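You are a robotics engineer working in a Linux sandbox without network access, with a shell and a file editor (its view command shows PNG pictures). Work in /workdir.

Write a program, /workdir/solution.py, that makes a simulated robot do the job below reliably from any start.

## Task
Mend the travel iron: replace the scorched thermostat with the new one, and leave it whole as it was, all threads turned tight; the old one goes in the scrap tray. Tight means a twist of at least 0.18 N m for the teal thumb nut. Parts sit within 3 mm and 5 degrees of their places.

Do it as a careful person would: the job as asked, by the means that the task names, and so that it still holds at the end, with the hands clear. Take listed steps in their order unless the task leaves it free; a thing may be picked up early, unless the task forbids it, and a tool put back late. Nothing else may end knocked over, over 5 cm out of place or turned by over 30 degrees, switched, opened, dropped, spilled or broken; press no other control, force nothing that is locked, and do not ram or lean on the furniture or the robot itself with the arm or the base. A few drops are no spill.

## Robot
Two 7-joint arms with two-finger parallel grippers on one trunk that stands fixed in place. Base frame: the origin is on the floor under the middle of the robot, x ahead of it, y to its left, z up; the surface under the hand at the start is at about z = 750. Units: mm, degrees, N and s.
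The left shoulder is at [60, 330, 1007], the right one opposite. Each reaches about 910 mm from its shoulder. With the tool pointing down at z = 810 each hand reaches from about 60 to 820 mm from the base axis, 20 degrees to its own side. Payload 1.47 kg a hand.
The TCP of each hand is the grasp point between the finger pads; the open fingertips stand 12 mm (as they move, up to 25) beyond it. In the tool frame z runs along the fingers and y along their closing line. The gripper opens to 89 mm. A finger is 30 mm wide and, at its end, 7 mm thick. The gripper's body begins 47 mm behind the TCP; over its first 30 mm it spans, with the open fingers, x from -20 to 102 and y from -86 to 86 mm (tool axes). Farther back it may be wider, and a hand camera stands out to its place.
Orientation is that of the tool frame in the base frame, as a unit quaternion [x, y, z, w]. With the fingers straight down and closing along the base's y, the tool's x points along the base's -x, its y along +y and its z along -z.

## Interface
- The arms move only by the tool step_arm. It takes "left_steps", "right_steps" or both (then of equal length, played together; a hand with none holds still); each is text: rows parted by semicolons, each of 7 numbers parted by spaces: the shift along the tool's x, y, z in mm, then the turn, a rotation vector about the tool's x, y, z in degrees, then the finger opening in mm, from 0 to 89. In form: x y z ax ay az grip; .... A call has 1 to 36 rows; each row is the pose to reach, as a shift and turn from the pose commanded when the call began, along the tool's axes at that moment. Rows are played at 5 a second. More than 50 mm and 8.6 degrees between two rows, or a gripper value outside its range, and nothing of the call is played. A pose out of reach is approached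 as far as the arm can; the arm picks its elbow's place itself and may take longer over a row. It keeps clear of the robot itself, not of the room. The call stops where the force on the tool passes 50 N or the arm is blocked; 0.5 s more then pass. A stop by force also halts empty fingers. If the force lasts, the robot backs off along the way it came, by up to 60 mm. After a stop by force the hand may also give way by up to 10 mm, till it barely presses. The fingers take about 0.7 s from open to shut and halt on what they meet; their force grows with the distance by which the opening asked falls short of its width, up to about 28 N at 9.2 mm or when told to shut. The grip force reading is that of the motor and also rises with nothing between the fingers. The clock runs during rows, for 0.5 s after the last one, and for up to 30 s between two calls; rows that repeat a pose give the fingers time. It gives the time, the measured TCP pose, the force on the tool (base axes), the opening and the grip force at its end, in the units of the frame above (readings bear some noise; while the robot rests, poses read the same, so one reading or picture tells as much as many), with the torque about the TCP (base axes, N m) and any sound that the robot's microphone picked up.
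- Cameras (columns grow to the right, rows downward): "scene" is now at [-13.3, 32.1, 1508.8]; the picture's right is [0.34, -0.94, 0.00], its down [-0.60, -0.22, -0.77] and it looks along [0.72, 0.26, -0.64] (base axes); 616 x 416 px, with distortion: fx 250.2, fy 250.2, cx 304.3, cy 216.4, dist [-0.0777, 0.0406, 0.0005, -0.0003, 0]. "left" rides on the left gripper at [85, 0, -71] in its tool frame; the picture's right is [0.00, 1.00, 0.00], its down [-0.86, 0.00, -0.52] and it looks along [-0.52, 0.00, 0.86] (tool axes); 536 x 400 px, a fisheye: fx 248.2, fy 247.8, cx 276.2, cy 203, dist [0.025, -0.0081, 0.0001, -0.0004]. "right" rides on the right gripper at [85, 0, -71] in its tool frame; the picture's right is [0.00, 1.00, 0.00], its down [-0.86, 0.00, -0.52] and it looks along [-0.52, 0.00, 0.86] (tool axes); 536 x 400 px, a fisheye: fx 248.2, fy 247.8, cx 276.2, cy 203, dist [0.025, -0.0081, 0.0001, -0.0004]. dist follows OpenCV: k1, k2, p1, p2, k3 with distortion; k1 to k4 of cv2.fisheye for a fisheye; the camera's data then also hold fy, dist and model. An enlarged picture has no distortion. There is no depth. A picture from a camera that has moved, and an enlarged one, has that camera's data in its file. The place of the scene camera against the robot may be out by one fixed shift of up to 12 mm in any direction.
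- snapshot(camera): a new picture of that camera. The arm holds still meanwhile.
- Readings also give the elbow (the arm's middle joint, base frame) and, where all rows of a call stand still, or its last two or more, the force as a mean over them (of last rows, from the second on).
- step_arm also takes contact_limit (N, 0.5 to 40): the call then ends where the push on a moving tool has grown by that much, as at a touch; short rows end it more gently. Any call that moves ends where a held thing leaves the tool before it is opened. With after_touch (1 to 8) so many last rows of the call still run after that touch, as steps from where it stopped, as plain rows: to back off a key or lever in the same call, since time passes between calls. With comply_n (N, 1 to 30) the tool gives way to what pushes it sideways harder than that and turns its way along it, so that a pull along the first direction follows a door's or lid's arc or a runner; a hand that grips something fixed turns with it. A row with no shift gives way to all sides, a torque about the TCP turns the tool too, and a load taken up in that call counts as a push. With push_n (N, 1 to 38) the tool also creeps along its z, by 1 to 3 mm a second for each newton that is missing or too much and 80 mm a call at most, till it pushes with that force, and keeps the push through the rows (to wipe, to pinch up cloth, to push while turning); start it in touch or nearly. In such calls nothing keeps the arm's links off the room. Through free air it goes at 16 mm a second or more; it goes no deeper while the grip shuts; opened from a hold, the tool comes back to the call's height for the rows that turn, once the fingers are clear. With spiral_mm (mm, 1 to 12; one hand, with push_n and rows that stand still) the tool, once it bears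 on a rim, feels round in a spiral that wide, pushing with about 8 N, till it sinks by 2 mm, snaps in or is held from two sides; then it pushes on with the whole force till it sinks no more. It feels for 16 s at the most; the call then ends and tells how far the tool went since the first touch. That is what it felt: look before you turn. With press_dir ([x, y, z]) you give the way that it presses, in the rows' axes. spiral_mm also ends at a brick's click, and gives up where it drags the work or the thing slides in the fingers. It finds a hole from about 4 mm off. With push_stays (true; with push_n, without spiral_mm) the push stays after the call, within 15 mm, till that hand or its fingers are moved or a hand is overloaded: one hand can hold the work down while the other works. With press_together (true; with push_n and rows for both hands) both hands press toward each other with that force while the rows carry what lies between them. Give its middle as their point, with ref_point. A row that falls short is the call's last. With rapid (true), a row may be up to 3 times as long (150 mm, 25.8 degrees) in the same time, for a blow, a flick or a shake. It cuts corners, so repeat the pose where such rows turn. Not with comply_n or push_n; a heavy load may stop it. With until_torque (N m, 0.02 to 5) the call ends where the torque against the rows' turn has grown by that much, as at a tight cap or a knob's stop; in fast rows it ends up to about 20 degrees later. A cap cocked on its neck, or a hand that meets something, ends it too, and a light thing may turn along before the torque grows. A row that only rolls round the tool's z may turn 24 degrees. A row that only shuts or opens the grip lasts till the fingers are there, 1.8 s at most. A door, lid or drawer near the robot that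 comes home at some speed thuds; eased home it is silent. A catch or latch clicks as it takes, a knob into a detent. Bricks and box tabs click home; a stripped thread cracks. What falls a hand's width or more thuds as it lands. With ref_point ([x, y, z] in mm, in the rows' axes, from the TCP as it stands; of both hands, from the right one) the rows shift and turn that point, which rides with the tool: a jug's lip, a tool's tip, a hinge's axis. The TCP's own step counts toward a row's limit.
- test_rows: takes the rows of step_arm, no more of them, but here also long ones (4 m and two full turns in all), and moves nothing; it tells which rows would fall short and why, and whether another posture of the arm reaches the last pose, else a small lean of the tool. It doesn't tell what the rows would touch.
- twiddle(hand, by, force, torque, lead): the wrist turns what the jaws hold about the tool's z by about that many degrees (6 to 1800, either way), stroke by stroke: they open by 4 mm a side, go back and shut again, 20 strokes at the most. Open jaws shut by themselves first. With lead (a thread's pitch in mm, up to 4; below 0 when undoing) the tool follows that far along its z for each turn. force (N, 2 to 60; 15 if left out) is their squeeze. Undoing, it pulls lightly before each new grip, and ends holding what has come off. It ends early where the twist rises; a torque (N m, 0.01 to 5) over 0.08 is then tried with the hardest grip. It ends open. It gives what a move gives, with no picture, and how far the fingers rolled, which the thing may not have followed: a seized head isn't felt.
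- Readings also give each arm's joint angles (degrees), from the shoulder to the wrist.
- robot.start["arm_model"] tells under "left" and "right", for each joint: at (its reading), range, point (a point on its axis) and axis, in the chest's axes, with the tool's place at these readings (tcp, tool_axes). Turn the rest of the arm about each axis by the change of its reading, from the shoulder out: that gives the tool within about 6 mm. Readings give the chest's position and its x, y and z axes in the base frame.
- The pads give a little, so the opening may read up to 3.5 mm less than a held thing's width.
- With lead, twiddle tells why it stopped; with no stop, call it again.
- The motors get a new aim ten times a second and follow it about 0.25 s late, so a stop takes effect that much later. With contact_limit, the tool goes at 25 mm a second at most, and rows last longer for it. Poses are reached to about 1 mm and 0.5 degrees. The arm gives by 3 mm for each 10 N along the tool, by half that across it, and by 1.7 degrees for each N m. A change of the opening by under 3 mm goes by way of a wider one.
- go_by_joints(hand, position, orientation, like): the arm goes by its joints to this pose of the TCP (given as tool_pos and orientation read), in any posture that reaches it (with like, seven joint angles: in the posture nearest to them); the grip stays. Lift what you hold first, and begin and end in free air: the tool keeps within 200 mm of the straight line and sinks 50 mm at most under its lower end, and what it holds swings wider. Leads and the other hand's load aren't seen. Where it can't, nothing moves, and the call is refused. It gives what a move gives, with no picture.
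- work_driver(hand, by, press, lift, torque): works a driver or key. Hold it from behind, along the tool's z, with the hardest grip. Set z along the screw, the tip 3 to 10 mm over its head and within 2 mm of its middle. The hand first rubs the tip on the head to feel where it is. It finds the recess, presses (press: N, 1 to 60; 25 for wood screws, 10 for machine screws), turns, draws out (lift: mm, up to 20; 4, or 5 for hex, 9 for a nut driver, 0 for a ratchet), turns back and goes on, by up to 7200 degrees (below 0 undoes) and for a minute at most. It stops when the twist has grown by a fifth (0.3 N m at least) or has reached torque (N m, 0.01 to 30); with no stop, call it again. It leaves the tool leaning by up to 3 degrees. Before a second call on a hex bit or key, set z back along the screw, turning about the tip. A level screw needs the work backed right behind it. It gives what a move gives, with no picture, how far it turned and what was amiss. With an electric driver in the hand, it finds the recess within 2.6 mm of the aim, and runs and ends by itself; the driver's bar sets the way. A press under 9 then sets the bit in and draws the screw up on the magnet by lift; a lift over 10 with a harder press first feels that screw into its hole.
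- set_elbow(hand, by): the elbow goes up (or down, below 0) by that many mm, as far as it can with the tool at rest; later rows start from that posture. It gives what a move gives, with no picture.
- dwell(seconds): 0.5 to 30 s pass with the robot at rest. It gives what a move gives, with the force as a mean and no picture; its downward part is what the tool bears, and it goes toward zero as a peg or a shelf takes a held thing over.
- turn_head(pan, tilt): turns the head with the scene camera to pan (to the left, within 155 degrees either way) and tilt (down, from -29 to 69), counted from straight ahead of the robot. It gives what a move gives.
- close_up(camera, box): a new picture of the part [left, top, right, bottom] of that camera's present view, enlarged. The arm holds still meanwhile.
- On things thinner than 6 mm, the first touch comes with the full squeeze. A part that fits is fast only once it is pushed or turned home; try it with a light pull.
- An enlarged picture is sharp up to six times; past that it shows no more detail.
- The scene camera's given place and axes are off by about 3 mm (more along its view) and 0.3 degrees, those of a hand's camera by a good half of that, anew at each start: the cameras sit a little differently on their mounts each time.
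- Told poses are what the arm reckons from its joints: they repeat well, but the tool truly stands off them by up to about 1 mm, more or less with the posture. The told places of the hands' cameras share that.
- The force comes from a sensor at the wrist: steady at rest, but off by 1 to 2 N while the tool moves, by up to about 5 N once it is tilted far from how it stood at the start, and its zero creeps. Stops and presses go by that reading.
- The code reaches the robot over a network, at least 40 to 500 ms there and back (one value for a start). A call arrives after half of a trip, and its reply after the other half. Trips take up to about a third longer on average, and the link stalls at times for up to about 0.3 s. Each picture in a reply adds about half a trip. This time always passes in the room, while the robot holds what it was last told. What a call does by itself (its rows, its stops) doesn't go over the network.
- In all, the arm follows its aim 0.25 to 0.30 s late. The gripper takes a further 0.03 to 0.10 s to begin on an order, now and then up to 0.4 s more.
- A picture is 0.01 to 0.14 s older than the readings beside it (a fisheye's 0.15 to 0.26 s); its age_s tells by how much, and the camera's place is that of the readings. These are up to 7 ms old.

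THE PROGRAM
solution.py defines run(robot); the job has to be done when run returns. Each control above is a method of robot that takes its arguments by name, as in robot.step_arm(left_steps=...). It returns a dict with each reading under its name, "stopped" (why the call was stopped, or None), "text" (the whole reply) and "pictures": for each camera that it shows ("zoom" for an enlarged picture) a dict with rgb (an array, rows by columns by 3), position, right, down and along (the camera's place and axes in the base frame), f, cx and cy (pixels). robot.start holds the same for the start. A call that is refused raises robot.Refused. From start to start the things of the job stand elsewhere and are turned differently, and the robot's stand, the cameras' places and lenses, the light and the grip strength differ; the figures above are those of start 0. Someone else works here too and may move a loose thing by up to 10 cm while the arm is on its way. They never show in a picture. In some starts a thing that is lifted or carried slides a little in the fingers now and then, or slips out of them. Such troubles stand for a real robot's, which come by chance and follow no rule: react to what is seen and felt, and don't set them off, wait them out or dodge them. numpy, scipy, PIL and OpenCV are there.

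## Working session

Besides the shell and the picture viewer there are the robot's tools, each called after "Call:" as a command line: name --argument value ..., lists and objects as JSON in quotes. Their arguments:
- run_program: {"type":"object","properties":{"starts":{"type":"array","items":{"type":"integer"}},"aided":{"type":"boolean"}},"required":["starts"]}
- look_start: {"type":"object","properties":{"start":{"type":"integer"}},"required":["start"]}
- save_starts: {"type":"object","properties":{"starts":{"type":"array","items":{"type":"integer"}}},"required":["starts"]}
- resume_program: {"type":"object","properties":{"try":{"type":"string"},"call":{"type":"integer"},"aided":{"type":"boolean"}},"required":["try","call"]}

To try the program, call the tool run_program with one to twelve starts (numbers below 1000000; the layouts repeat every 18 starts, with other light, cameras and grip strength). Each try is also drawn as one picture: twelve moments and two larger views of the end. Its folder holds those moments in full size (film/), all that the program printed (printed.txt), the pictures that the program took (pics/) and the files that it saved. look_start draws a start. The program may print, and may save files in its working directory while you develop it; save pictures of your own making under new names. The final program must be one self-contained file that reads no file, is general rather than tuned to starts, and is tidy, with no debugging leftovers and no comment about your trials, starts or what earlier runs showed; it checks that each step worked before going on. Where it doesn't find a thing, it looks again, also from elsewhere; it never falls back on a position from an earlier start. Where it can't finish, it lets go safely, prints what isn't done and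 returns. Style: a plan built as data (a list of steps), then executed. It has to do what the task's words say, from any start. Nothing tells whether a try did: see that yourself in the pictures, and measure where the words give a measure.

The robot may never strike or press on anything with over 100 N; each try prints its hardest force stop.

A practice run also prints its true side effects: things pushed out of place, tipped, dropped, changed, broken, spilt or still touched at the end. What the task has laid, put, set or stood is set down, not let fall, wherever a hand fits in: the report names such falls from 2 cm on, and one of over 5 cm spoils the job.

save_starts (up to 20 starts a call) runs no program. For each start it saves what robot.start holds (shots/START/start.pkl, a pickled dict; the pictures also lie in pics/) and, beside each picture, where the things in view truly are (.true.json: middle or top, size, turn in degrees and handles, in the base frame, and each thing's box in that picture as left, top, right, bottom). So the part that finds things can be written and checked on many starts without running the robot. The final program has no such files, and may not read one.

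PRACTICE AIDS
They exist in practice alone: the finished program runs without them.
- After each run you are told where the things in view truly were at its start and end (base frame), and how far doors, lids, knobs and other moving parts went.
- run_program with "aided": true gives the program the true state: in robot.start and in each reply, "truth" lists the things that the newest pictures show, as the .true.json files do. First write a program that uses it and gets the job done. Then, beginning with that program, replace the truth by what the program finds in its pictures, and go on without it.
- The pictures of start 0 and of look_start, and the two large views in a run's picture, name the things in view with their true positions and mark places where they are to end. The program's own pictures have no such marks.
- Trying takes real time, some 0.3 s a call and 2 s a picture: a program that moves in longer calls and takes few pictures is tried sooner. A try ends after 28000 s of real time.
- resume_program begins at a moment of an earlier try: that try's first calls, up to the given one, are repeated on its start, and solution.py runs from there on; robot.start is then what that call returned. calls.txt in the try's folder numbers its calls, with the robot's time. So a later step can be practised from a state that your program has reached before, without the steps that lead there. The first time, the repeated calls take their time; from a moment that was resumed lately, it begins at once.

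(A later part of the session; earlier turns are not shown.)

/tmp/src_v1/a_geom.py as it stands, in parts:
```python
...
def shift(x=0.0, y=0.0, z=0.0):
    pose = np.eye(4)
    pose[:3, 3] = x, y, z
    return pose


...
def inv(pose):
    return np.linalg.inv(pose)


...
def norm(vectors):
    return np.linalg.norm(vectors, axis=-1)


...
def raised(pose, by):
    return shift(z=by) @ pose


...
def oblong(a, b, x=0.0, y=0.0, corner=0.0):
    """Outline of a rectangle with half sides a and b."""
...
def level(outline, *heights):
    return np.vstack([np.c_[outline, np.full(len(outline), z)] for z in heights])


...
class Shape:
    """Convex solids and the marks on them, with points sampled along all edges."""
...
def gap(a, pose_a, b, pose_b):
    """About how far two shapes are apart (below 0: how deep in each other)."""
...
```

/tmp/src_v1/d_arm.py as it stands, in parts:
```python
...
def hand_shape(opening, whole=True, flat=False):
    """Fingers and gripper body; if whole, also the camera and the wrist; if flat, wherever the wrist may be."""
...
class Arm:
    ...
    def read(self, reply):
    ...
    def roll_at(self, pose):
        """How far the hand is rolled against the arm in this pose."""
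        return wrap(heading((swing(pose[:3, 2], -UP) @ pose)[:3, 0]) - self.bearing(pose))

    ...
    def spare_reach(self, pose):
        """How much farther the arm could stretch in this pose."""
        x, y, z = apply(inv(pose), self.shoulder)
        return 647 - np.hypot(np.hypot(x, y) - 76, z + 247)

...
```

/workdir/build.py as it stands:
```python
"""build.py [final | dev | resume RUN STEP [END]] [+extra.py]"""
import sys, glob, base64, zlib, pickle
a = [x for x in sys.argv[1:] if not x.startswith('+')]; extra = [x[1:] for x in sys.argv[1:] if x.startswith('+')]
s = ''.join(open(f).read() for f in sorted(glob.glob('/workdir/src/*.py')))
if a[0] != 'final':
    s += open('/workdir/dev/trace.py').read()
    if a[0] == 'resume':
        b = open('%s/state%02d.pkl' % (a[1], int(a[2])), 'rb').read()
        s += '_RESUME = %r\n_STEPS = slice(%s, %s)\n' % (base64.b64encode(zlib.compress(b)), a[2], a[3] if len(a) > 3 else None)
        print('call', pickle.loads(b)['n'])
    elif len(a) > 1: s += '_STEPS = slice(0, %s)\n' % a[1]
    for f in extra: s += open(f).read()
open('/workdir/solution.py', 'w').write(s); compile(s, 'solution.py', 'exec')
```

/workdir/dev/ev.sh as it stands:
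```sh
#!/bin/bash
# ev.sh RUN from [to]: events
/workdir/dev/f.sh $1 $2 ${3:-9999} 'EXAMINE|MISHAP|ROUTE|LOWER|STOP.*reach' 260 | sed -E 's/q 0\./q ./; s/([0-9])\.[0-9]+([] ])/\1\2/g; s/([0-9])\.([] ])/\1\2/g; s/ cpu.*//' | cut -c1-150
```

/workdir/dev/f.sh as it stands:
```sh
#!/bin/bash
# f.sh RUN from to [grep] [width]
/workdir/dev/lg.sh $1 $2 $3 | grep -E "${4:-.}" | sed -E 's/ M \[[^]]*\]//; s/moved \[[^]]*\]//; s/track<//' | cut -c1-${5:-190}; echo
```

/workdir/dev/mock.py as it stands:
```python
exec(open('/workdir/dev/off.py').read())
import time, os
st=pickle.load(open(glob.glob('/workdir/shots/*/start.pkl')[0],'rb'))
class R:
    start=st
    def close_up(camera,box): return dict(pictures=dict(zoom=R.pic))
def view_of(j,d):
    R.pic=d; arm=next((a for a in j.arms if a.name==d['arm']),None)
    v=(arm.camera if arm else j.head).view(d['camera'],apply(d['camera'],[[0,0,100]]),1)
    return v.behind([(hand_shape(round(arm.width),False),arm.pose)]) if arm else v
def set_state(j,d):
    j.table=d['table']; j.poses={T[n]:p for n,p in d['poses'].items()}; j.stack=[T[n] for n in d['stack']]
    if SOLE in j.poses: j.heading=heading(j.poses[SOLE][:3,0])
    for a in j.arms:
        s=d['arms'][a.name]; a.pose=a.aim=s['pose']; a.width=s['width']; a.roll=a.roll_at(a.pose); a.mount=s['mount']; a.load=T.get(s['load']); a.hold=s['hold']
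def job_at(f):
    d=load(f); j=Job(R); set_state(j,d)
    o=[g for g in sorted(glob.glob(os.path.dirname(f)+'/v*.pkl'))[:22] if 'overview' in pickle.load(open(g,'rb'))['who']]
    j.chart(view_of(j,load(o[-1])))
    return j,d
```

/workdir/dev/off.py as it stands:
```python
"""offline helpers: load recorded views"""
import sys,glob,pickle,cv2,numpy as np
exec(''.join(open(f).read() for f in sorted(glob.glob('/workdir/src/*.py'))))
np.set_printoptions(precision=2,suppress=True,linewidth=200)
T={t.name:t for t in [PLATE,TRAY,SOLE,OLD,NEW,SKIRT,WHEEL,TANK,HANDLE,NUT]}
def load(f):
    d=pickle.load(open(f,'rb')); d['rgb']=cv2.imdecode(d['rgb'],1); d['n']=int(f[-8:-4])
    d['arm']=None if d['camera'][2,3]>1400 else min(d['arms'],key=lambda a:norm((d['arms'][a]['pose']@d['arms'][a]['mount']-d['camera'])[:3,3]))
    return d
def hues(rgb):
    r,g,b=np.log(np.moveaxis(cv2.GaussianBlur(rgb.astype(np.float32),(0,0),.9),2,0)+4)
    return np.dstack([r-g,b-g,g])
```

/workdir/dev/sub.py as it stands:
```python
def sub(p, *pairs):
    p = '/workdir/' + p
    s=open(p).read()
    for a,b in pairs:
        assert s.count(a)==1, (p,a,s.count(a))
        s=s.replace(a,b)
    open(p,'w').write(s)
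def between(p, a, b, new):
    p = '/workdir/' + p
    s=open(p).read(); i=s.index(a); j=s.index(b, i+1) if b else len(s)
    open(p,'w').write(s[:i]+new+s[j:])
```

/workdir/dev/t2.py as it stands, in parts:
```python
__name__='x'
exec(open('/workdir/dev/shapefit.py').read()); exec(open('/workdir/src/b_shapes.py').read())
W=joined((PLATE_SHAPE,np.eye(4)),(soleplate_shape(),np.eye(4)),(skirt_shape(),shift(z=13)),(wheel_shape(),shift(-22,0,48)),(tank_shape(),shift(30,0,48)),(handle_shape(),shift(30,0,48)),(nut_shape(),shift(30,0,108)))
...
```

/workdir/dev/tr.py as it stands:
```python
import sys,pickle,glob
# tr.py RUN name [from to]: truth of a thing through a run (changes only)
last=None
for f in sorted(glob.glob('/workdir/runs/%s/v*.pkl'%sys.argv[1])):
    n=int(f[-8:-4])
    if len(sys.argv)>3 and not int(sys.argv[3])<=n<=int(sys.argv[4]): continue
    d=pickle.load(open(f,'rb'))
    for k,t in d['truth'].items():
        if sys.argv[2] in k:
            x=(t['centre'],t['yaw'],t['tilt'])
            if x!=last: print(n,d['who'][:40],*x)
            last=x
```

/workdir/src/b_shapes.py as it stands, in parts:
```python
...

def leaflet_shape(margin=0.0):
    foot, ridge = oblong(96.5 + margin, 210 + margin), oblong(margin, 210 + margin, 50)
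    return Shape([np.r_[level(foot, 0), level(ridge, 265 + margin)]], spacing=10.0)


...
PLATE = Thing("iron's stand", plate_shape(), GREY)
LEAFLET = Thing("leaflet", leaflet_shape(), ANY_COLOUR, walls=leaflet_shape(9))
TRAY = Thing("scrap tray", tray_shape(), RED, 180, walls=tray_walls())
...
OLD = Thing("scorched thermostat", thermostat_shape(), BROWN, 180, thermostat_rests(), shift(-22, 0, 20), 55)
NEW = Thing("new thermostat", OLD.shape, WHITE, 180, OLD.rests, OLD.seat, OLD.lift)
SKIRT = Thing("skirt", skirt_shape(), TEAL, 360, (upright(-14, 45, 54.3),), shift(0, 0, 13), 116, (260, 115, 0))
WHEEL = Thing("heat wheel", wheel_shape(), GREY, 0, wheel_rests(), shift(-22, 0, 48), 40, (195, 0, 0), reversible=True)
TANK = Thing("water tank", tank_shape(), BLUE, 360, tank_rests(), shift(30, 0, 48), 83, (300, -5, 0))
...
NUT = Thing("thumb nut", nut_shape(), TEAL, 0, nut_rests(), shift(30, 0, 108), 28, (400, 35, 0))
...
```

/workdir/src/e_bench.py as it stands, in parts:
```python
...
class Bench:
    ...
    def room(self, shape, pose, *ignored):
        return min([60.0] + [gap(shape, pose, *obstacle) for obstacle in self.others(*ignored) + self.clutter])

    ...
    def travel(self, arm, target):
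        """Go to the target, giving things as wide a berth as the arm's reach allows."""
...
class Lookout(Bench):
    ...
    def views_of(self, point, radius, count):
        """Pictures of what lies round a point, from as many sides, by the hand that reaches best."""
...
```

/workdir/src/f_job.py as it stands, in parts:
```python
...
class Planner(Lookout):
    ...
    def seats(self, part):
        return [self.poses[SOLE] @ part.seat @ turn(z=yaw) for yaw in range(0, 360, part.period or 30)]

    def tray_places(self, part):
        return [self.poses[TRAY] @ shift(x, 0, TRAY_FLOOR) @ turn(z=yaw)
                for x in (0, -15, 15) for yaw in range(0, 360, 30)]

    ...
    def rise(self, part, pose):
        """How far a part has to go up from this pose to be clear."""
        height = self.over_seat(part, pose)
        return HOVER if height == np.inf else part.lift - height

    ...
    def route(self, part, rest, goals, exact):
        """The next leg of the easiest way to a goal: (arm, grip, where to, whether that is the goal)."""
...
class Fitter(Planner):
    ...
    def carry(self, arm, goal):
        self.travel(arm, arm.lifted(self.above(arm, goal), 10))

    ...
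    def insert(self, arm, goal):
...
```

Call:
run_program --starts '[127,128,129,136,141,112,120,134,135,143]' --aided true

```text
start 127: the program ran to its end; ended at 996 s after 520 calls; force stops 0; side effects: none; picture: runs/028_start127/film.png
truly, at the start (base frame, mm): new thermostat middle [583.0, 71.0, 770.0], turned 122.0 degrees; teal iron skirt middle [743.0, 202.0, 780.0], turned -90.0 degrees; grey heat wheel middle [743.0, 180.0, 805.0], turned -90.0 degrees; blue water tank middle [743.0, 243.0, 814.0], turned -90.0 degrees; white iron handle middle [743.0, 183.0, 828.0], turned -90.0 degrees; teal thumb nut middle [743.0, 232.0, 867.0], turned -90.0 degrees; scrap tray top [768.0, -19.0, 754.0], turned 123.0 degrees; iron soleplate middle [743.0, 202.0, 813.0], turned -90.0 degrees
truly, at the end (base frame, mm): new thermostat middle [743.0, 179.0, 790.0], turned 89.0 degrees; teal iron skirt middle [743.0, 201.0, 781.0], turned -91.0 degrees; grey heat wheel middle [844.0, 463.0, 757.0], turned -30.0 degrees; blue water tank middle [730.0, 480.0, 766.0], turned -91.0 degrees; white iron handle middle [620.0, 670.0, 767.0], turned -91.0 degrees; teal thumb nut middle [690.0, 601.0, 759.0], turned 91.0 degrees; scorched thermostat middle [761.0, -7.0, 774.0], turned -27.0 degrees; scrap tray top [768.0, -19.0, 754.0], turned 123.0 degrees
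Trying again: the left arm stopped on its way: stopped in row 2 (left hand): the held thing left the tool; the commanded pose is now the measured one.
Trying again: AWKWARD heat wheel.
Trying again: the heat wheel is not where it should be.
Trying again: the left arm stopped on its way: out of reach.
Trying again: the left arm stopped on its way: out of reach.
Trying again: the left arm stopped on its way: out of reach.
Trying again: the left arm stopped on its way: out of reach.
Trying again: the left arm stopped on its way: out of reach.
Trying again: the left arm stopped on its way: out of reach.
Stopped: it went wrong too often. Not done: put on the heat wheel; put on the water tank; put on the handle; screw on the thumb nut; leave the iron where it stood; look over the table; see that the scorched thermostat is still in the tray; take the hands away.

start 128: the program ran to its end; ended at 1298 s after 596 calls; force stops 0; side effects: none; picture: runs/028_start128/film.png
truly, at the start (base frame, mm): new thermostat middle [591.0, -13.0, 770.0], turned 118.0 degrees; teal iron skirt middle [693.0, 202.0, 780.0], turned -90.0 degrees; grey heat wheel middle [693.0, 180.0, 805.0], turned -90.0 degrees; blue water tank middle [693.0, 243.0, 814.0], turned -90.0 degrees; white iron handle middle [693.0, 183.0, 828.0], turned -90.0 degrees; teal thumb nut middle [693.0, 232.0, 867.0], turned -90.0 degrees; scrap tray top [714.0, 13.0, 754.0], turned -158.0 degrees
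truly, at the end (base frame, mm): new thermostat middle [694.0, 179.0, 790.0], turned 91.0 degrees; teal iron skirt middle [693.0, 201.0, 780.0], turned -90.0 degrees; grey heat wheel middle [694.0, 179.0, 805.0], turned 62.0 degrees; blue water tank middle [693.0, 242.0, 814.0], turned -89.0 degrees; white iron handle middle [693.0, 182.0, 828.0], turned -89.0 degrees; teal thumb nut middle [693.0, 232.0, 867.0], turned 67.0 degrees; scorched thermostat middle [701.0, 7.0, 774.0], turned -68.0 degrees; scrap tray top [714.0, 13.0, 754.0], turned -158.0 degrees
Trying again: AWKWARD heat wheel.
Trying again: AWKWARD thumb nut.
The iron is mended.

start 129: the program ran to its end; ended at 4741 s after 2751 calls; force stops 0; side effects: travel iron nut on the floor; picture: runs/028_start129/film.png
truly, at the start (base frame, mm): new thermostat middle [657.0, -36.0, 770.0], turned 79.0 degrees; teal iron skirt middle [643.0, 152.0, 780.0], turned -90.0 degrees; grey heat wheel middle [643.0, 130.0, 805.0], turned -90.0 degrees; blue water tank middle [643.0, 193.0, 814.0], turned -90.0 degrees; white iron handle middle [643.0, 133.0, 828.0], turned -90.0 degrees; teal thumb nut middle [643.0, 182.0, 867.0], turned -90.0 degrees; scrap tray top [763.0, -100.0, 754.0], turned -90.0 degrees
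truly, at the end (base frame, mm): new thermostat middle [643.0, 133.0, 790.0], turned 91.0 degrees; teal iron skirt middle [643.0, 154.0, 780.0], turned -90.0 degrees; grey heat wheel middle [643.0, 133.0, 805.0], turned -90.0 degrees; blue water tank middle [643.0, 196.0, 814.0], turned -90.0 degrees; white iron handle middle [644.0, 136.0, 828.0], turned -90.0 degrees; teal thumb nut middle [477.0, 270.0, 13.0], turned 94.0 degrees; scorched thermostat middle [764.0, -99.0, 774.0], turned 1.0 degrees; scrap tray top [763.0, -100.0, 754.0], turned -90.0 degrees
Trying again: the left arm stopped on its way: stopped in row 16 (left hand): the held thing left the tool; the commanded pose is now the measured one.
Trying again: the nut fell off the stud.
Trying again: the left arm stopped on its way: out of reach.
Trying again: the left arm stopped on its way: out of reach.
Trying again: the left arm stopped on its way: out of reach.
Trying again: the left arm stopped on its way: out of reach.
Trying again: the left arm stopped on its way: out of reach.
Trying again: no hand can take the thumb nut to its place.
Trying again: the left arm stopped on its way: out of reach.
Stopped: it went wrong too often. Not done: screw on the thumb nut; leave the iron where it stood; look over the table; see that the scorched thermostat is still in the tray; take the hands away.

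start 136: the program ran to its end; ended at 1230 s after 611 calls; force stops 0; side effects: none; picture: runs/028_start136/film.png
truly, at the start (base frame, mm): new thermostat middle [435.0, -146.0, 770.0], turned -148.0 degrees; teal iron skirt middle [543.0, 52.0, 780.0], turned -90.0 degrees; grey heat wheel middle [543.0, 30.0, 805.0], turned -90.0 degrees; blue water tank middle [543.0, 93.0, 814.0], turned -90.0 degrees; white iron handle middle [543.0, 33.0, 828.0], turned -90.0 degrees; teal thumb nut middle [543.0, 82.0, 867.0], turned -90.0 degrees; scrap tray top [484.0, -244.0, 754.0], turned -93.0 degrees; scrap tray middle [484.0, -244.0, 762.0], turned -93.0 degrees; iron soleplate middle [543.0, 52.0, 813.0], turned -90.0 degrees
truly, at the end (base frame, mm): new thermostat middle [543.0, 29.0, 790.0], turned -90.0 degrees; teal iron skirt middle [543.0, 52.0, 780.0], turned -90.0 degrees; grey heat wheel middle [544.0, 29.0, 805.0], turned -88.0 degrees; blue water tank middle [542.0, 93.0, 814.0], turned -89.0 degrees; white iron handle middle [543.0, 33.0, 828.0], turned -90.0 degrees; teal thumb nut middle [543.0, 82.0, 867.0], turned 39.0 degrees; scorched thermostat middle [484.0, -229.0, 774.0], turned -93.0 degrees; scrap tray top [484.0, -244.0, 754.0], turned -93.0 degrees
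Trying again: the skirt is not where it should be.
Trying again: AWKWARD heat wheel.
Trying again: AWKWARD thumb nut.
The iron is mended.

start 141: the program ran to its end; ended at 1459 s after 692 calls; force stops 0; side effects: none; picture: runs/028_start141/film.png
truly, at the start (base frame, mm): new thermostat middle [543.0, -115.0, 770.0], turned -48.0 degrees; teal iron skirt middle [543.0, 52.0, 780.0], turned -90.0 degrees; grey heat wheel middle [543.0, 30.0, 805.0], turned -90.0 degrees; blue water tank middle [543.0, 93.0, 814.0], turned -90.0 degrees; white iron handle middle [543.0, 33.0, 828.0], turned -90.0 degrees; teal thumb nut middle [543.0, 82.0, 867.0], turned -90.0 degrees; scrap tray top [663.0, -200.0, 754.0], turned -90.0 degrees; iron soleplate middle [543.0, 52.0, 813.0], turned -90.0 degrees
truly, at the end (base frame, mm): new thermostat middle [544.0, 30.0, 790.0], turned -89.0 degrees; teal iron skirt middle [543.0, 52.0, 780.0], turned -88.0 degrees; grey heat wheel middle [544.0, 30.0, 805.0], turned -91.0 degrees; blue water tank middle [543.0, 93.0, 814.0], turned -88.0 degrees; white iron handle middle [543.0, 33.0, 828.0], turned -88.0 degrees; teal thumb nut middle [542.0, 83.0, 867.0], turned 23.0 degrees; scorched thermostat middle [663.0, -200.0, 774.0], turned -90.0 degrees; scrap tray top [663.0, -200.0, 754.0], turned -90.0 degrees
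Trying again: AWKWARD heat wheel.
Trying again: AWKWARD water tank.
Trying again: AWKWARD thumb nut.
The iron is mended.

start 112: the program ran to its end; ended at 1131 s after 516 calls; force stops 0; side effects: none; picture: runs/028_start112/film.png
truly, at the start (base frame, mm): new thermostat middle [698.0, -103.0, 770.0], turned -28.0 degrees; teal iron skirt middle [693.0, 152.0, 780.0], turned -90.0 degrees; grey heat wheel middle [693.0, 130.0, 805.0], turned -90.0 degrees; blue water tank middle [693.0, 193.0, 814.0], turned -90.0 degrees; white iron handle middle [693.0, 133.0, 828.0], turned -90.0 degrees; teal thumb nut middle [693.0, 182.0, 867.0], turned -90.0 degrees; scrap tray top [586.0, -123.0, 754.0], turned -120.0 degrees; scrap tray middle [586.0, -123.0, 762.0], turned -120.0 degrees
truly, at the end (base frame, mm): teal iron skirt middle [693.0, 153.0, 780.0], turned -90.0 degrees; grey heat wheel middle [694.0, 130.0, 805.0], turned -88.0 degrees; blue water tank middle [693.0, 194.0, 814.0], turned -89.0 degrees; white iron handle middle [693.0, 134.0, 828.0], turned -90.0 degrees; teal thumb nut middle [693.0, 183.0, 867.0], turned 45.0 degrees; scorched thermostat middle [587.0, -123.0, 774.0], turned -30.0 degrees; scrap tray top [586.0, -123.0, 754.0], turned -120.0 degrees
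The iron is mended.

start 120: the program ran to its end; ended at 1280 s after 540 calls; force stops 0; side effects: none; picture: runs/028_start120/film.png
truly, at the start (base frame, mm): new thermostat middle [655.0, -86.0, 770.0], turned 107.0 degrees; teal iron skirt middle [643.0, 102.0, 780.0], turned -90.0 degrees; grey heat wheel middle [643.0, 80.0, 805.0], turned -90.0 degrees; blue water tank middle [643.0, 143.0, 814.0], turned -90.0 degrees; white iron handle middle [643.0, 83.0, 828.0], turned -90.0 degrees; teal thumb nut middle [643.0, 132.0, 867.0], turned -90.0 degrees; scrap tray top [578.0, -189.0, 754.0], turned -129.0 degrees; scrap tray middle [578.0, -189.0, 762.0], turned -129.0 degrees; iron soleplate middle [643.0, 102.0, 813.0], turned -90.0 degrees
truly, at the end (base frame, mm): new thermostat middle [643.0, 79.0, 790.0], turned 90.0 degrees; teal iron skirt middle [643.0, 102.0, 780.0], turned -90.0 degrees; grey heat wheel middle [644.0, 79.0, 805.0], turned -90.0 degrees; blue water tank middle [643.0, 142.0, 814.0], turned -89.0 degrees; white iron handle middle [643.0, 83.0, 828.0], turned -90.0 degrees; teal thumb nut middle [643.0, 132.0, 867.0], turned 42.0 degrees; scorched thermostat middle [578.0, -191.0, 774.0], turned -39.0 degrees; scrap tray top [578.0, -189.0, 754.0], turned -129.0 degrees
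Trying again: the left arm stopped on its way: stopped in row 8 (left hand): the held thing left the tool; the commanded pose is now the measured one.
The iron is mended.

start 134: the program ran to its end; ended at 1290 s after 584 calls; force stops 0; side effects: none; picture: runs/028_start134/film.png
truly, at the start (base frame, mm): new thermostat middle [665.0, -35.0, 770.0], turned 41.0 degrees; teal iron skirt middle [693.0, 152.0, 780.0], turned -90.0 degrees; grey heat wheel middle [693.0, 130.0, 805.0], turned -90.0 degrees; blue water tank middle [693.0, 193.0, 814.0], turned -90.0 degrees; white iron handle middle [693.0, 133.0, 828.0], turned -90.0 degrees; teal thumb nut middle [693.0, 182.0, 867.0], turned -90.0 degrees; scrap tray top [813.0, -100.0, 754.0], turned -90.0 degrees; iron soleplate middle [693.0, 152.0, 813.0], turned -90.0 degrees
truly, at the end (base frame, mm): new thermostat middle [693.0, 129.0, 790.0], turned 91.0 degrees; teal iron skirt middle [693.0, 152.0, 780.0], turned -89.0 degrees; grey heat wheel middle [693.0, 129.0, 805.0], turned -88.0 degrees; blue water tank middle [692.0, 192.0, 814.0], turned -89.0 degrees; white iron handle middle [693.0, 132.0, 828.0], turned -88.0 degrees; teal thumb nut middle [692.0, 182.0, 867.0], turned 177.0 degrees; scorched thermostat middle [814.0, -100.0, 774.0], turned 0.0 degrees; scrap tray top [813.0, -100.0, 754.0], turned -90.0 degrees
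Trying again: the left arm stopped on its way: stopped in row 20 (left hand): the held thing left the tool; the commanded pose is now the measured one.
The iron is mended.

start 135: the program ran to its end; ended at 1242 s after 578 calls; force stops 0; side effects: none; picture: runs/028_start135/film.png
truly, at the start (base frame, mm): new thermostat middle [552.0, -85.0, 770.0], turned 171.0 degrees; teal iron skirt middle [693.0, 102.0, 780.0], turned -90.0 degrees; grey heat wheel middle [693.0, 80.0, 805.0], turned -90.0 degrees; blue water tank middle [693.0, 143.0, 814.0], turned -90.0 degrees; white iron handle middle [693.0, 83.0, 828.0], turned -90.0 degrees; teal thumb nut middle [693.0, 132.0, 867.0], turned -90.0 degrees; scrap tray top [813.0, -150.0, 754.0], turned -90.0 degrees; iron soleplate middle [693.0, 102.0, 813.0], turned -90.0 degrees
truly, at the end (base frame, mm): new thermostat middle [694.0, 80.0, 790.0], turned 90.0 degrees; teal iron skirt middle [694.0, 103.0, 780.0], turned -90.0 degrees; grey heat wheel middle [695.0, 80.0, 805.0], turned -89.0 degrees; blue water tank middle [693.0, 143.0, 814.0], turned -89.0 degrees; white iron handle middle [693.0, 84.0, 828.0], turned -89.0 degrees; teal thumb nut middle [693.0, 132.0, 867.0], turned 155.0 degrees; scorched thermostat middle [813.0, -149.0, 774.0], turned 0.0 degrees; scrap tray top [813.0, -150.0, 754.0], turned -90.0 degrees
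Trying again: the left arm stopped on its way: stopped in row 20 (left hand): the held thing left the tool; the commanded pose is now the measured one.
Trying again: the left arm stopped on its way: stopped in row 2 (left hand): the held thing left the tool; the commanded pose is now the measured one.
The iron is mended.

start 143: the program ran to its end; ended at 1275 s after 482 calls; force stops 0; side effects: none; picture: runs/028_start143/film.png
truly, at the start (base frame, mm): new thermostat middle [655.0, 124.0, 770.0], turned 55.0 degrees; teal iron skirt middle [543.0, 102.0, 780.0], turned -90.0 degrees; grey heat wheel middle [543.0, 80.0, 805.0], turned -90.0 degrees; blue water tank middle [543.0, 143.0, 814.0], turned -90.0 degrees; white iron handle middle [543.0, 83.0, 828.0], turned -90.0 degrees; teal thumb nut middle [543.0, 132.0, 867.0], turned -90.0 degrees; scrap tray top [430.0, -183.0, 754.0], turned 139.0 degrees; scrap tray middle [430.0, -183.0, 762.0], turned 139.0 degrees; iron soleplate middle [543.0, 102.0, 813.0], turned -90.0 degrees
truly, at the end (base frame, mm): new thermostat middle [543.0, 79.0, 790.0], turned 91.0 degrees; teal iron skirt middle [543.0, 101.0, 780.0], turned -90.0 degrees; grey heat wheel middle [543.0, 78.0, 805.0], turned -89.0 degrees; blue water tank middle [542.0, 142.0, 814.0], turned -89.0 degrees; white iron handle middle [543.0, 82.0, 828.0], turned -89.0 degrees; teal thumb nut middle [543.0, 132.0, 867.0], turned 39.0 degrees; scorched thermostat middle [431.0, -183.0, 774.0], turned -131.0 degrees; scrap tray top [430.0, -183.0, 754.0], turned 139.0 degrees
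The iron is mended.
```

```bash
cd /workdir && python build.py final
```

```text
(no output)
```

```bash
cd /workdir
dev/ev.sh 028_start127 300 430 | cut -c1-140; n=$(grep -m1 "MISHAP.*out of reach" runs/028_start127/log.txt | sed -E 's/^\[([0-9]+).*/\1/'); grep -E "^\[($((n-1))|$n) " runs/028_start127/log.txt | sed -E 's/ F \[.* J/ J/' | cut -c1-330; echo; grep -E "twiddle<screw" runs/028_start129/log.txt | sed -E 's/ yaw.* w / w /; s/J \[.*\}//' | cut -c1-200; python dev/tr.py 028_start129 nut 450 3000 | tail -5; grep -B1 "MISHAP.*out of reach" runs/028_start129/log.txt | grep -v -E "MISHAP|^--" | sed -E 's/ F \[.* J/ J/' | cut -c1-260 | head -3; grep EXAMINE runs/028_start129/log.txt | awk '{for(i=1;i<=NF;i++) if($i=="q" && $(i+1)>0.55) print}' | cut -c1-170 | tail; grep -c EXAMINE runs/028_start129/log.txt
```

```text
[304 669] LOWER new thermostat True off [-0 -0 0 0 0 0] F [0 -0 0]
[314 680] ROUTE skirt left grip [-14 0 45 0 0 0] to [742 201 762 -0 -0 88] True
[334 719] LOWER skirt True off [-0 -0 -0 -0 0 0] F [0 -0 -0]
[344 730] ROUTE heat wheel left grip [5 3 29 -5 19 29] to [800 407 749 0 0 150] True
[363 763] LOWER heat wheel True off [-0 -0 0 -0 0 0] F [0 -0 -0]
[367 767] MISHAP ('AWKWARD heat wheel',)
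[398 814] EXAMINE heat wheel [803 409 756] q .99 [801 407 765 -153 91 -0]
[404 828] ROUTE heat wheel left grip [-5 -3 29 26 6 -148] to [650 470 749 -0 -0 -120] False
[410 842] MISHAP ('the heat wheel is not where it should be',)

[431 874]   view<look<views_of<examine close_up {'camera': 'left', 'box': [219, 78, 334, 184]}
[432 876]   go<travel<views_of<examine l [809.6, 476.4, 958.9] yaw 70.9 lean 15.2 J [-13, 64, 7, 24, -6, 77, -120]   
[432 876] MISHAP ('the left arm stopped on its way: out of reach',)

[495 892]   twiddle<screw<insert<bring l [640.9, 186.1, 893.2] w 0.0 g 23.0  STOP ['heard: thud, thud', 'fingers rolled: 110.0', 'strokes: 2', 'stopped: the grip shut on nothing']
453 view<look<check_hold<pick [611.0, 549.0, 759.0] 75.0 0
484 view<look<check_hold<pick [610.0, 548.0, 807.0] 75.0 0
489 view<look<check_hold<hover [644.0, 184.0, 905.0] 75.0 0
505 view<scene_view<overview<take_stock [477.0, 270.0, 13.0] 94.0 88
[826 1457]   go<travel<views_of<examine l [694.5, 70.5, 982.1] yaw 82.5 lean 0.3 J [18, 60, 18, 23, -16, 98, -72]   
[1133 1983]   go<travel<views_of<examine l [694.9, 70.0, 982.2] yaw 82.5 lean 0.1 J [18, 59, 16, 25, -14, 97, -72]   
[1443 2517]   go<travel<views_of<examine l [694.6, 69.7, 981.6] yaw 82.7 lean 0.1 J [19, 61, 20, 21, -18, 99, -72]   
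[1103 1916] EXAMINE thumb nut [592.92 102.61 769.2 ] q 0.62 [603.75  78.28 770.13   0.96  85.23   1.34] cpu 7.4
[1117 1942] EXAMINE thumb nut [592.79 202.61 769.2 ] q 0.59 [611.38 192.03 792.8  110.1   -8.65 115.36] cpu 8.0
[1412 2449] EXAMINE thumb nut [592.92 102.61 769.2 ] q 0.65 [603.6   78.32 767.08  -0.09  82.48  -0.7 ] cpu 7.3
[1758 3035] EXAMINE thumb nut [592.92 102.61 769.2 ] q 0.58 [602.26  78.74 771.13  -1.84  92.14   4.13] cpu 7.0
[1772 3061] EXAMINE thumb nut [592.79 202.61 769.2 ] q 0.57 [611.87 192.4  798.8  112.85  -9.76 113.64] cpu 7.0
[2063 3553] EXAMINE thumb nut [692.92 102.73 769.2 ] q 0.59 [684.68  78.78 770.84  73.9  -58.51 -93.48] cpu 4.9
[2418 4165] EXAMINE thumb nut [592.92 102.61 769.2 ] q 0.67 [603.58  78.5  770.03   0.81  86.98   0.82] cpu 6.6
[2523 4340] EXAMINE thumb nut [656.36 256.16 757.9 ] q 0.59 [ 652.6   230.86  771.66  103.17   35.61 -105.07] cpu 6.8
[2600 4467] EXAMINE thumb nut [688.06 198.07 757.9 ] q 0.56 [677.82 185.74 790.14  31.1  -68.11  -9.99] cpu 6.9
[2727 4689] EXAMINE thumb nut [592.79 202.61 769.2 ] q 0.57 [610.94 191.17 793.04  14.06  84.19 -14.81] cpu 6.9
104
```

```bash
cd /workdir && cat > dev/ways.py <<'E'
"""offline: are the ways between vantages within reach"""
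exec(open('/workdir/dev/mock.py').read())
bad=[];n=0
for r in ['028_start127','028_start129','028_start134','028_start143','028_start120']:
    r='/workdir/runs/'+r; j,d=job_at(sorted(glob.glob(r+'/v*.pkl'))[16]); rng=np.random.default_rng(0)
    s=pickle.load(open(r+'/state03.pkl','rb')); j.poses={T[k]:p for k,p in s['poses'].items()}; j.stack=[T[k] for k in s['stack']]
    j.call_in=lambda arm:None
    for a in j.arms:
        def go(*stops,stride,a=a):
            for e in stops:
                for p in a.between(a.aim,e,stride): worst.append((a.spare_reach(p),j.room(hand_shape(89),p)))
                a.aim=a.pose=e; a.roll=a.roll_at(e)
        a.go=go; a.grip=lambda w:None; a.look=lambda *x:None; a.width=89
    pts=[[843,463,757]]+[j.poses[PLATE][:3,3]+(rng.uniform(-100,140),rng.uniform(-300,400),9) for _ in range(24)]
    for p in np.array(pts,float):
        for a in j.arms: a.aim=a.pose=a.aside; a.roll=a.roll_at(a.aside)
        if j.room(NUT.shape,shift(*p),*j.poses)<0: continue
        worst=[(99,99)]; k=len(j.views_of(p,31,3)); n+=1; w=np.min(worst,0)
        if w[0]<-3 or w[1]<5: bad.append((r[-3:],p[:2].round().tolist(),k,w.round().tolist()))
print(len(bad),'of',n); print(bad[:12])
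E
time python dev/ways.py; cat > /tmp/e.py <<'E'
import sys; sys.path.insert(0,'/workdir/dev')
from sub import sub
sub('src/b_shapes.py',
('''def leaflet_shape(margin=0.0):
    foot, ridge = oblong(96.5 + margin, 210 + margin), oblong(margin, 210 + margin, 50)
    return Shape([np.r_[level(foot, 0), level(ridge, 265 + margin)]], spacing=10.0)
''','''def leaflet_shape(margin=0.0, layers=1):
    foot, ridge = oblong(96.5 + margin, 210 + margin), oblong(margin, 210 + margin, 50)
    levels = np.linspace(level(foot, 0), level(ridge, 265 + margin), layers + 1)
    return Shape(np.hstack([levels[:-1], levels[1:]]), spacing=10.0 * np.sqrt(layers))
'''),('leaflet_shape(9)','leaflet_shape(9, 10)'))
E
python /tmp/e.py; time python dev/ways.py
```

```text
22 of 120
[('127', [850.0, 281.0], 3, [-4.0, 23.0]), ('129', [843.0, 463.0], 3, [-9.0, 34.0]), ('129', [696.0, 42.0], 3, [-15.0, 30.0]), ('129', [750.0, 232.0], 3, [-19.0, 31.0]), ('134', [843.0, 463.0], 3, [-9.0, 17.0]), ('134', [738.0, 363.0], 3, [-27.0, 35.0]), ('134', [754.0, 305.0], 3, [-31.0, 32.0]), ('134', [740.0, 121.0], 3, [-5.0, 30.0]), ('134', [757.0, 308.0], 3, [-34.0, 35.0]), ('134', [730.0, 78.0], 3, [-8.0, 30.0]), ('134', [735.0, 89.0], 3, [-10.0, 31.0]), ('143', [667.0, 52.0], 3, [-11.0, 33.0])]
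0 of 120
[]
real	0m20.600s
user	0m34.834s
sys	0m0.092s

real	0m21.618s
user	0m37.035s
sys	0m0.044s
```

```bash
cd /workdir && cat > dev/ways2.py <<'E'
"""offline: whole hunts and grasp ways, with old and new leaflet"""
exec(open('/workdir/dev/mock.py').read())
def mock(j):
    j.call_in=lambda arm:None
    for a in j.arms:
        def go(*stops,stride,a=a):
            for e in stops:
                for p in a.between(a.aim,e,stride): worst.append((a.spare_reach(p),min(gap(hand_shape(round(a.width)),p,*c) for c in j.clutter)))
                a.aim=a.pose=e; a.roll=a.roll_at(e)
        a.go=go; a.grip=lambda w:None; a.look=lambda *x:None; a.width=89; a.aim=a.pose=a.aside; a.roll=a.roll_at(a.aside); a.load=None
for f,pts in [('028_start127/v0431.pkl',[(844+x,463+y,756) for x in(-4,0,4,8) for y in(-4,0,4)]),('028_start129/v0825.pkl',[(693,103,769),(693,153,769),(693,53,769)])]:
    j,d=job_at('/workdir/runs/'+f)
    for walls in (leaflet_shape(9),LEAFLET.walls):
        j.clutter=[(walls,p) for _,p in j.clutter]; out=[]
        for p in pts: mock(j); worst=[]; j.views_of(np.array(p,float),35,3); out.append(round(np.min(worst,0)[0]))
        print(f,out)
bad=[];n=none=0
for r,step,part in [('028_start127',11,WHEEL),('028_start134',11,WHEEL),('028_start143',9,NEW),('028_start120',12,TANK),('028_start141',12,TANK),('028_start141',10,SKIRT),('028_start135',7,TRAY),('028_start112',14,NUT)]:
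    r='/workdir/runs/'+r; j,d=job_at(sorted(glob.glob(r+'/v*.pkl'))[16]); rng=np.random.default_rng(0); k=0
    for _ in range(3000):
        s=pickle.load(open(r+'/state%02d.pkl'%step,'rb')); j.poses={T[k]:p for k,p in s['poses'].items()}; j.stack=[T[k] for k in s['stack']]
        p=shift(*rng.uniform(-250,250,2))@j.poses[part]
        if not 0<gap(part.shape,p,*j.clutter[0])<60 or j.room(part.shape,p,part)<0 or min(norm((p[:3,3]-a.shoulder)[:2]) for a in j.arms)>(715 if part in(TANK,SKIRT) else 790): continue
        j.poses[part]=p; mock(j); q=OLD if part is TRAY else part; k+=1; n+=1; worst=[]
        try:
            arm,grip,goal,_=j.route(q,q.rests[0],j.tray_places(q) if q is OLD else j.seats(q),q is not OLD)
            arm.width=grip.width+14; tool=j.poses[q]@grip.pose; j.travel(arm,raised(tool,48)); arm.go(tool,raised(tool,j.rise(q,j.poses[q])),stride=20)
            arm.width=grip.width; arm.load,arm.hold=q,inv(grip.pose); del j.poses[q]; j.carry(arm,goal); w=np.min(worst,0)
            if w[0]<-3 or w[1]<0: bad.append((r[-3:],part.name,p[:2,3].round().tolist(),w.round().tolist()))
        except Mishap as m: bad.append((r[-3:],part.name,p[:2,3].round().tolist(),round(gap(part.shape,p,*j.clutter[0])),str(m)[:12]))
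        if k==6: break
print(len(bad),'of',n,bad)
E
time python dev/ways2.py
```

```text
028_start127/v0431.pkl [1, 0, 1, -4, -5, -6, -12, -12, -13, -2, -2, -3]
028_start127/v0431.pkl [12, 11, 10, 8, 7, 6, 4, 3, 12, 9, 9, 8]Traceback (most recent call last):
  File "/workdir/dev/ways2.py", line 12, in <module>
    j,d=job_at('/workdir/runs/'+f)
        ~~~~~~^^^^^^^^^^^^^^^^^^^^
  File "<string>", line 17, in job_at
  File "<string>", line 7, in load
FileNotFoundError: [Errno 2] No such file or directory: '/workdir/runs/028_start129/v0825.pkl'

real	0m2.906s
user	0m3.336s
sys	0m0.032s
```

```bash
cd /workdir && f=$(ls runs/028_start129/v08[012]*.pkl | tail -1 | xargs basename) && sed -i "s/v0825.pkl/$f/" dev/ways2.py && time python dev/ways2.py
```

```text
028_start127/v0431.pkl [1, 0, 1, -4, -5, -6, -12, -12, -13, -2, -2, -3]
028_start127/v0431.pkl [12, 11, 10, 8, 7, 6, 4, 3, 12, 9, 9, 8]
028_start129/v0824.pkl [1, 13, -8]
028_start129/v0824.pkl [25, 38, 7]
2 of 48 [('141', 'water tank', [663.0, 175.0], 6, 'no hand can '), ('141', 'water tank', [642.0, 282.0], 4, 'no hand can ')]
real	3m12.235s
user	3m50.183s
sys	0m0.080s
```

```bash
cd /workdir && python build.py final && python dev/lint.py; cp solution.py /tmp/final_v2.py; md5sum solution.py; diff /tmp/final_v1.py solution.py | grep -c '^[<>]'
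```

```text
unused globals ['run']
unused attrs []
unknown attrs set()
long []
4047ae9df07d97cd201c43492e3a8a47  solution.py
43
```

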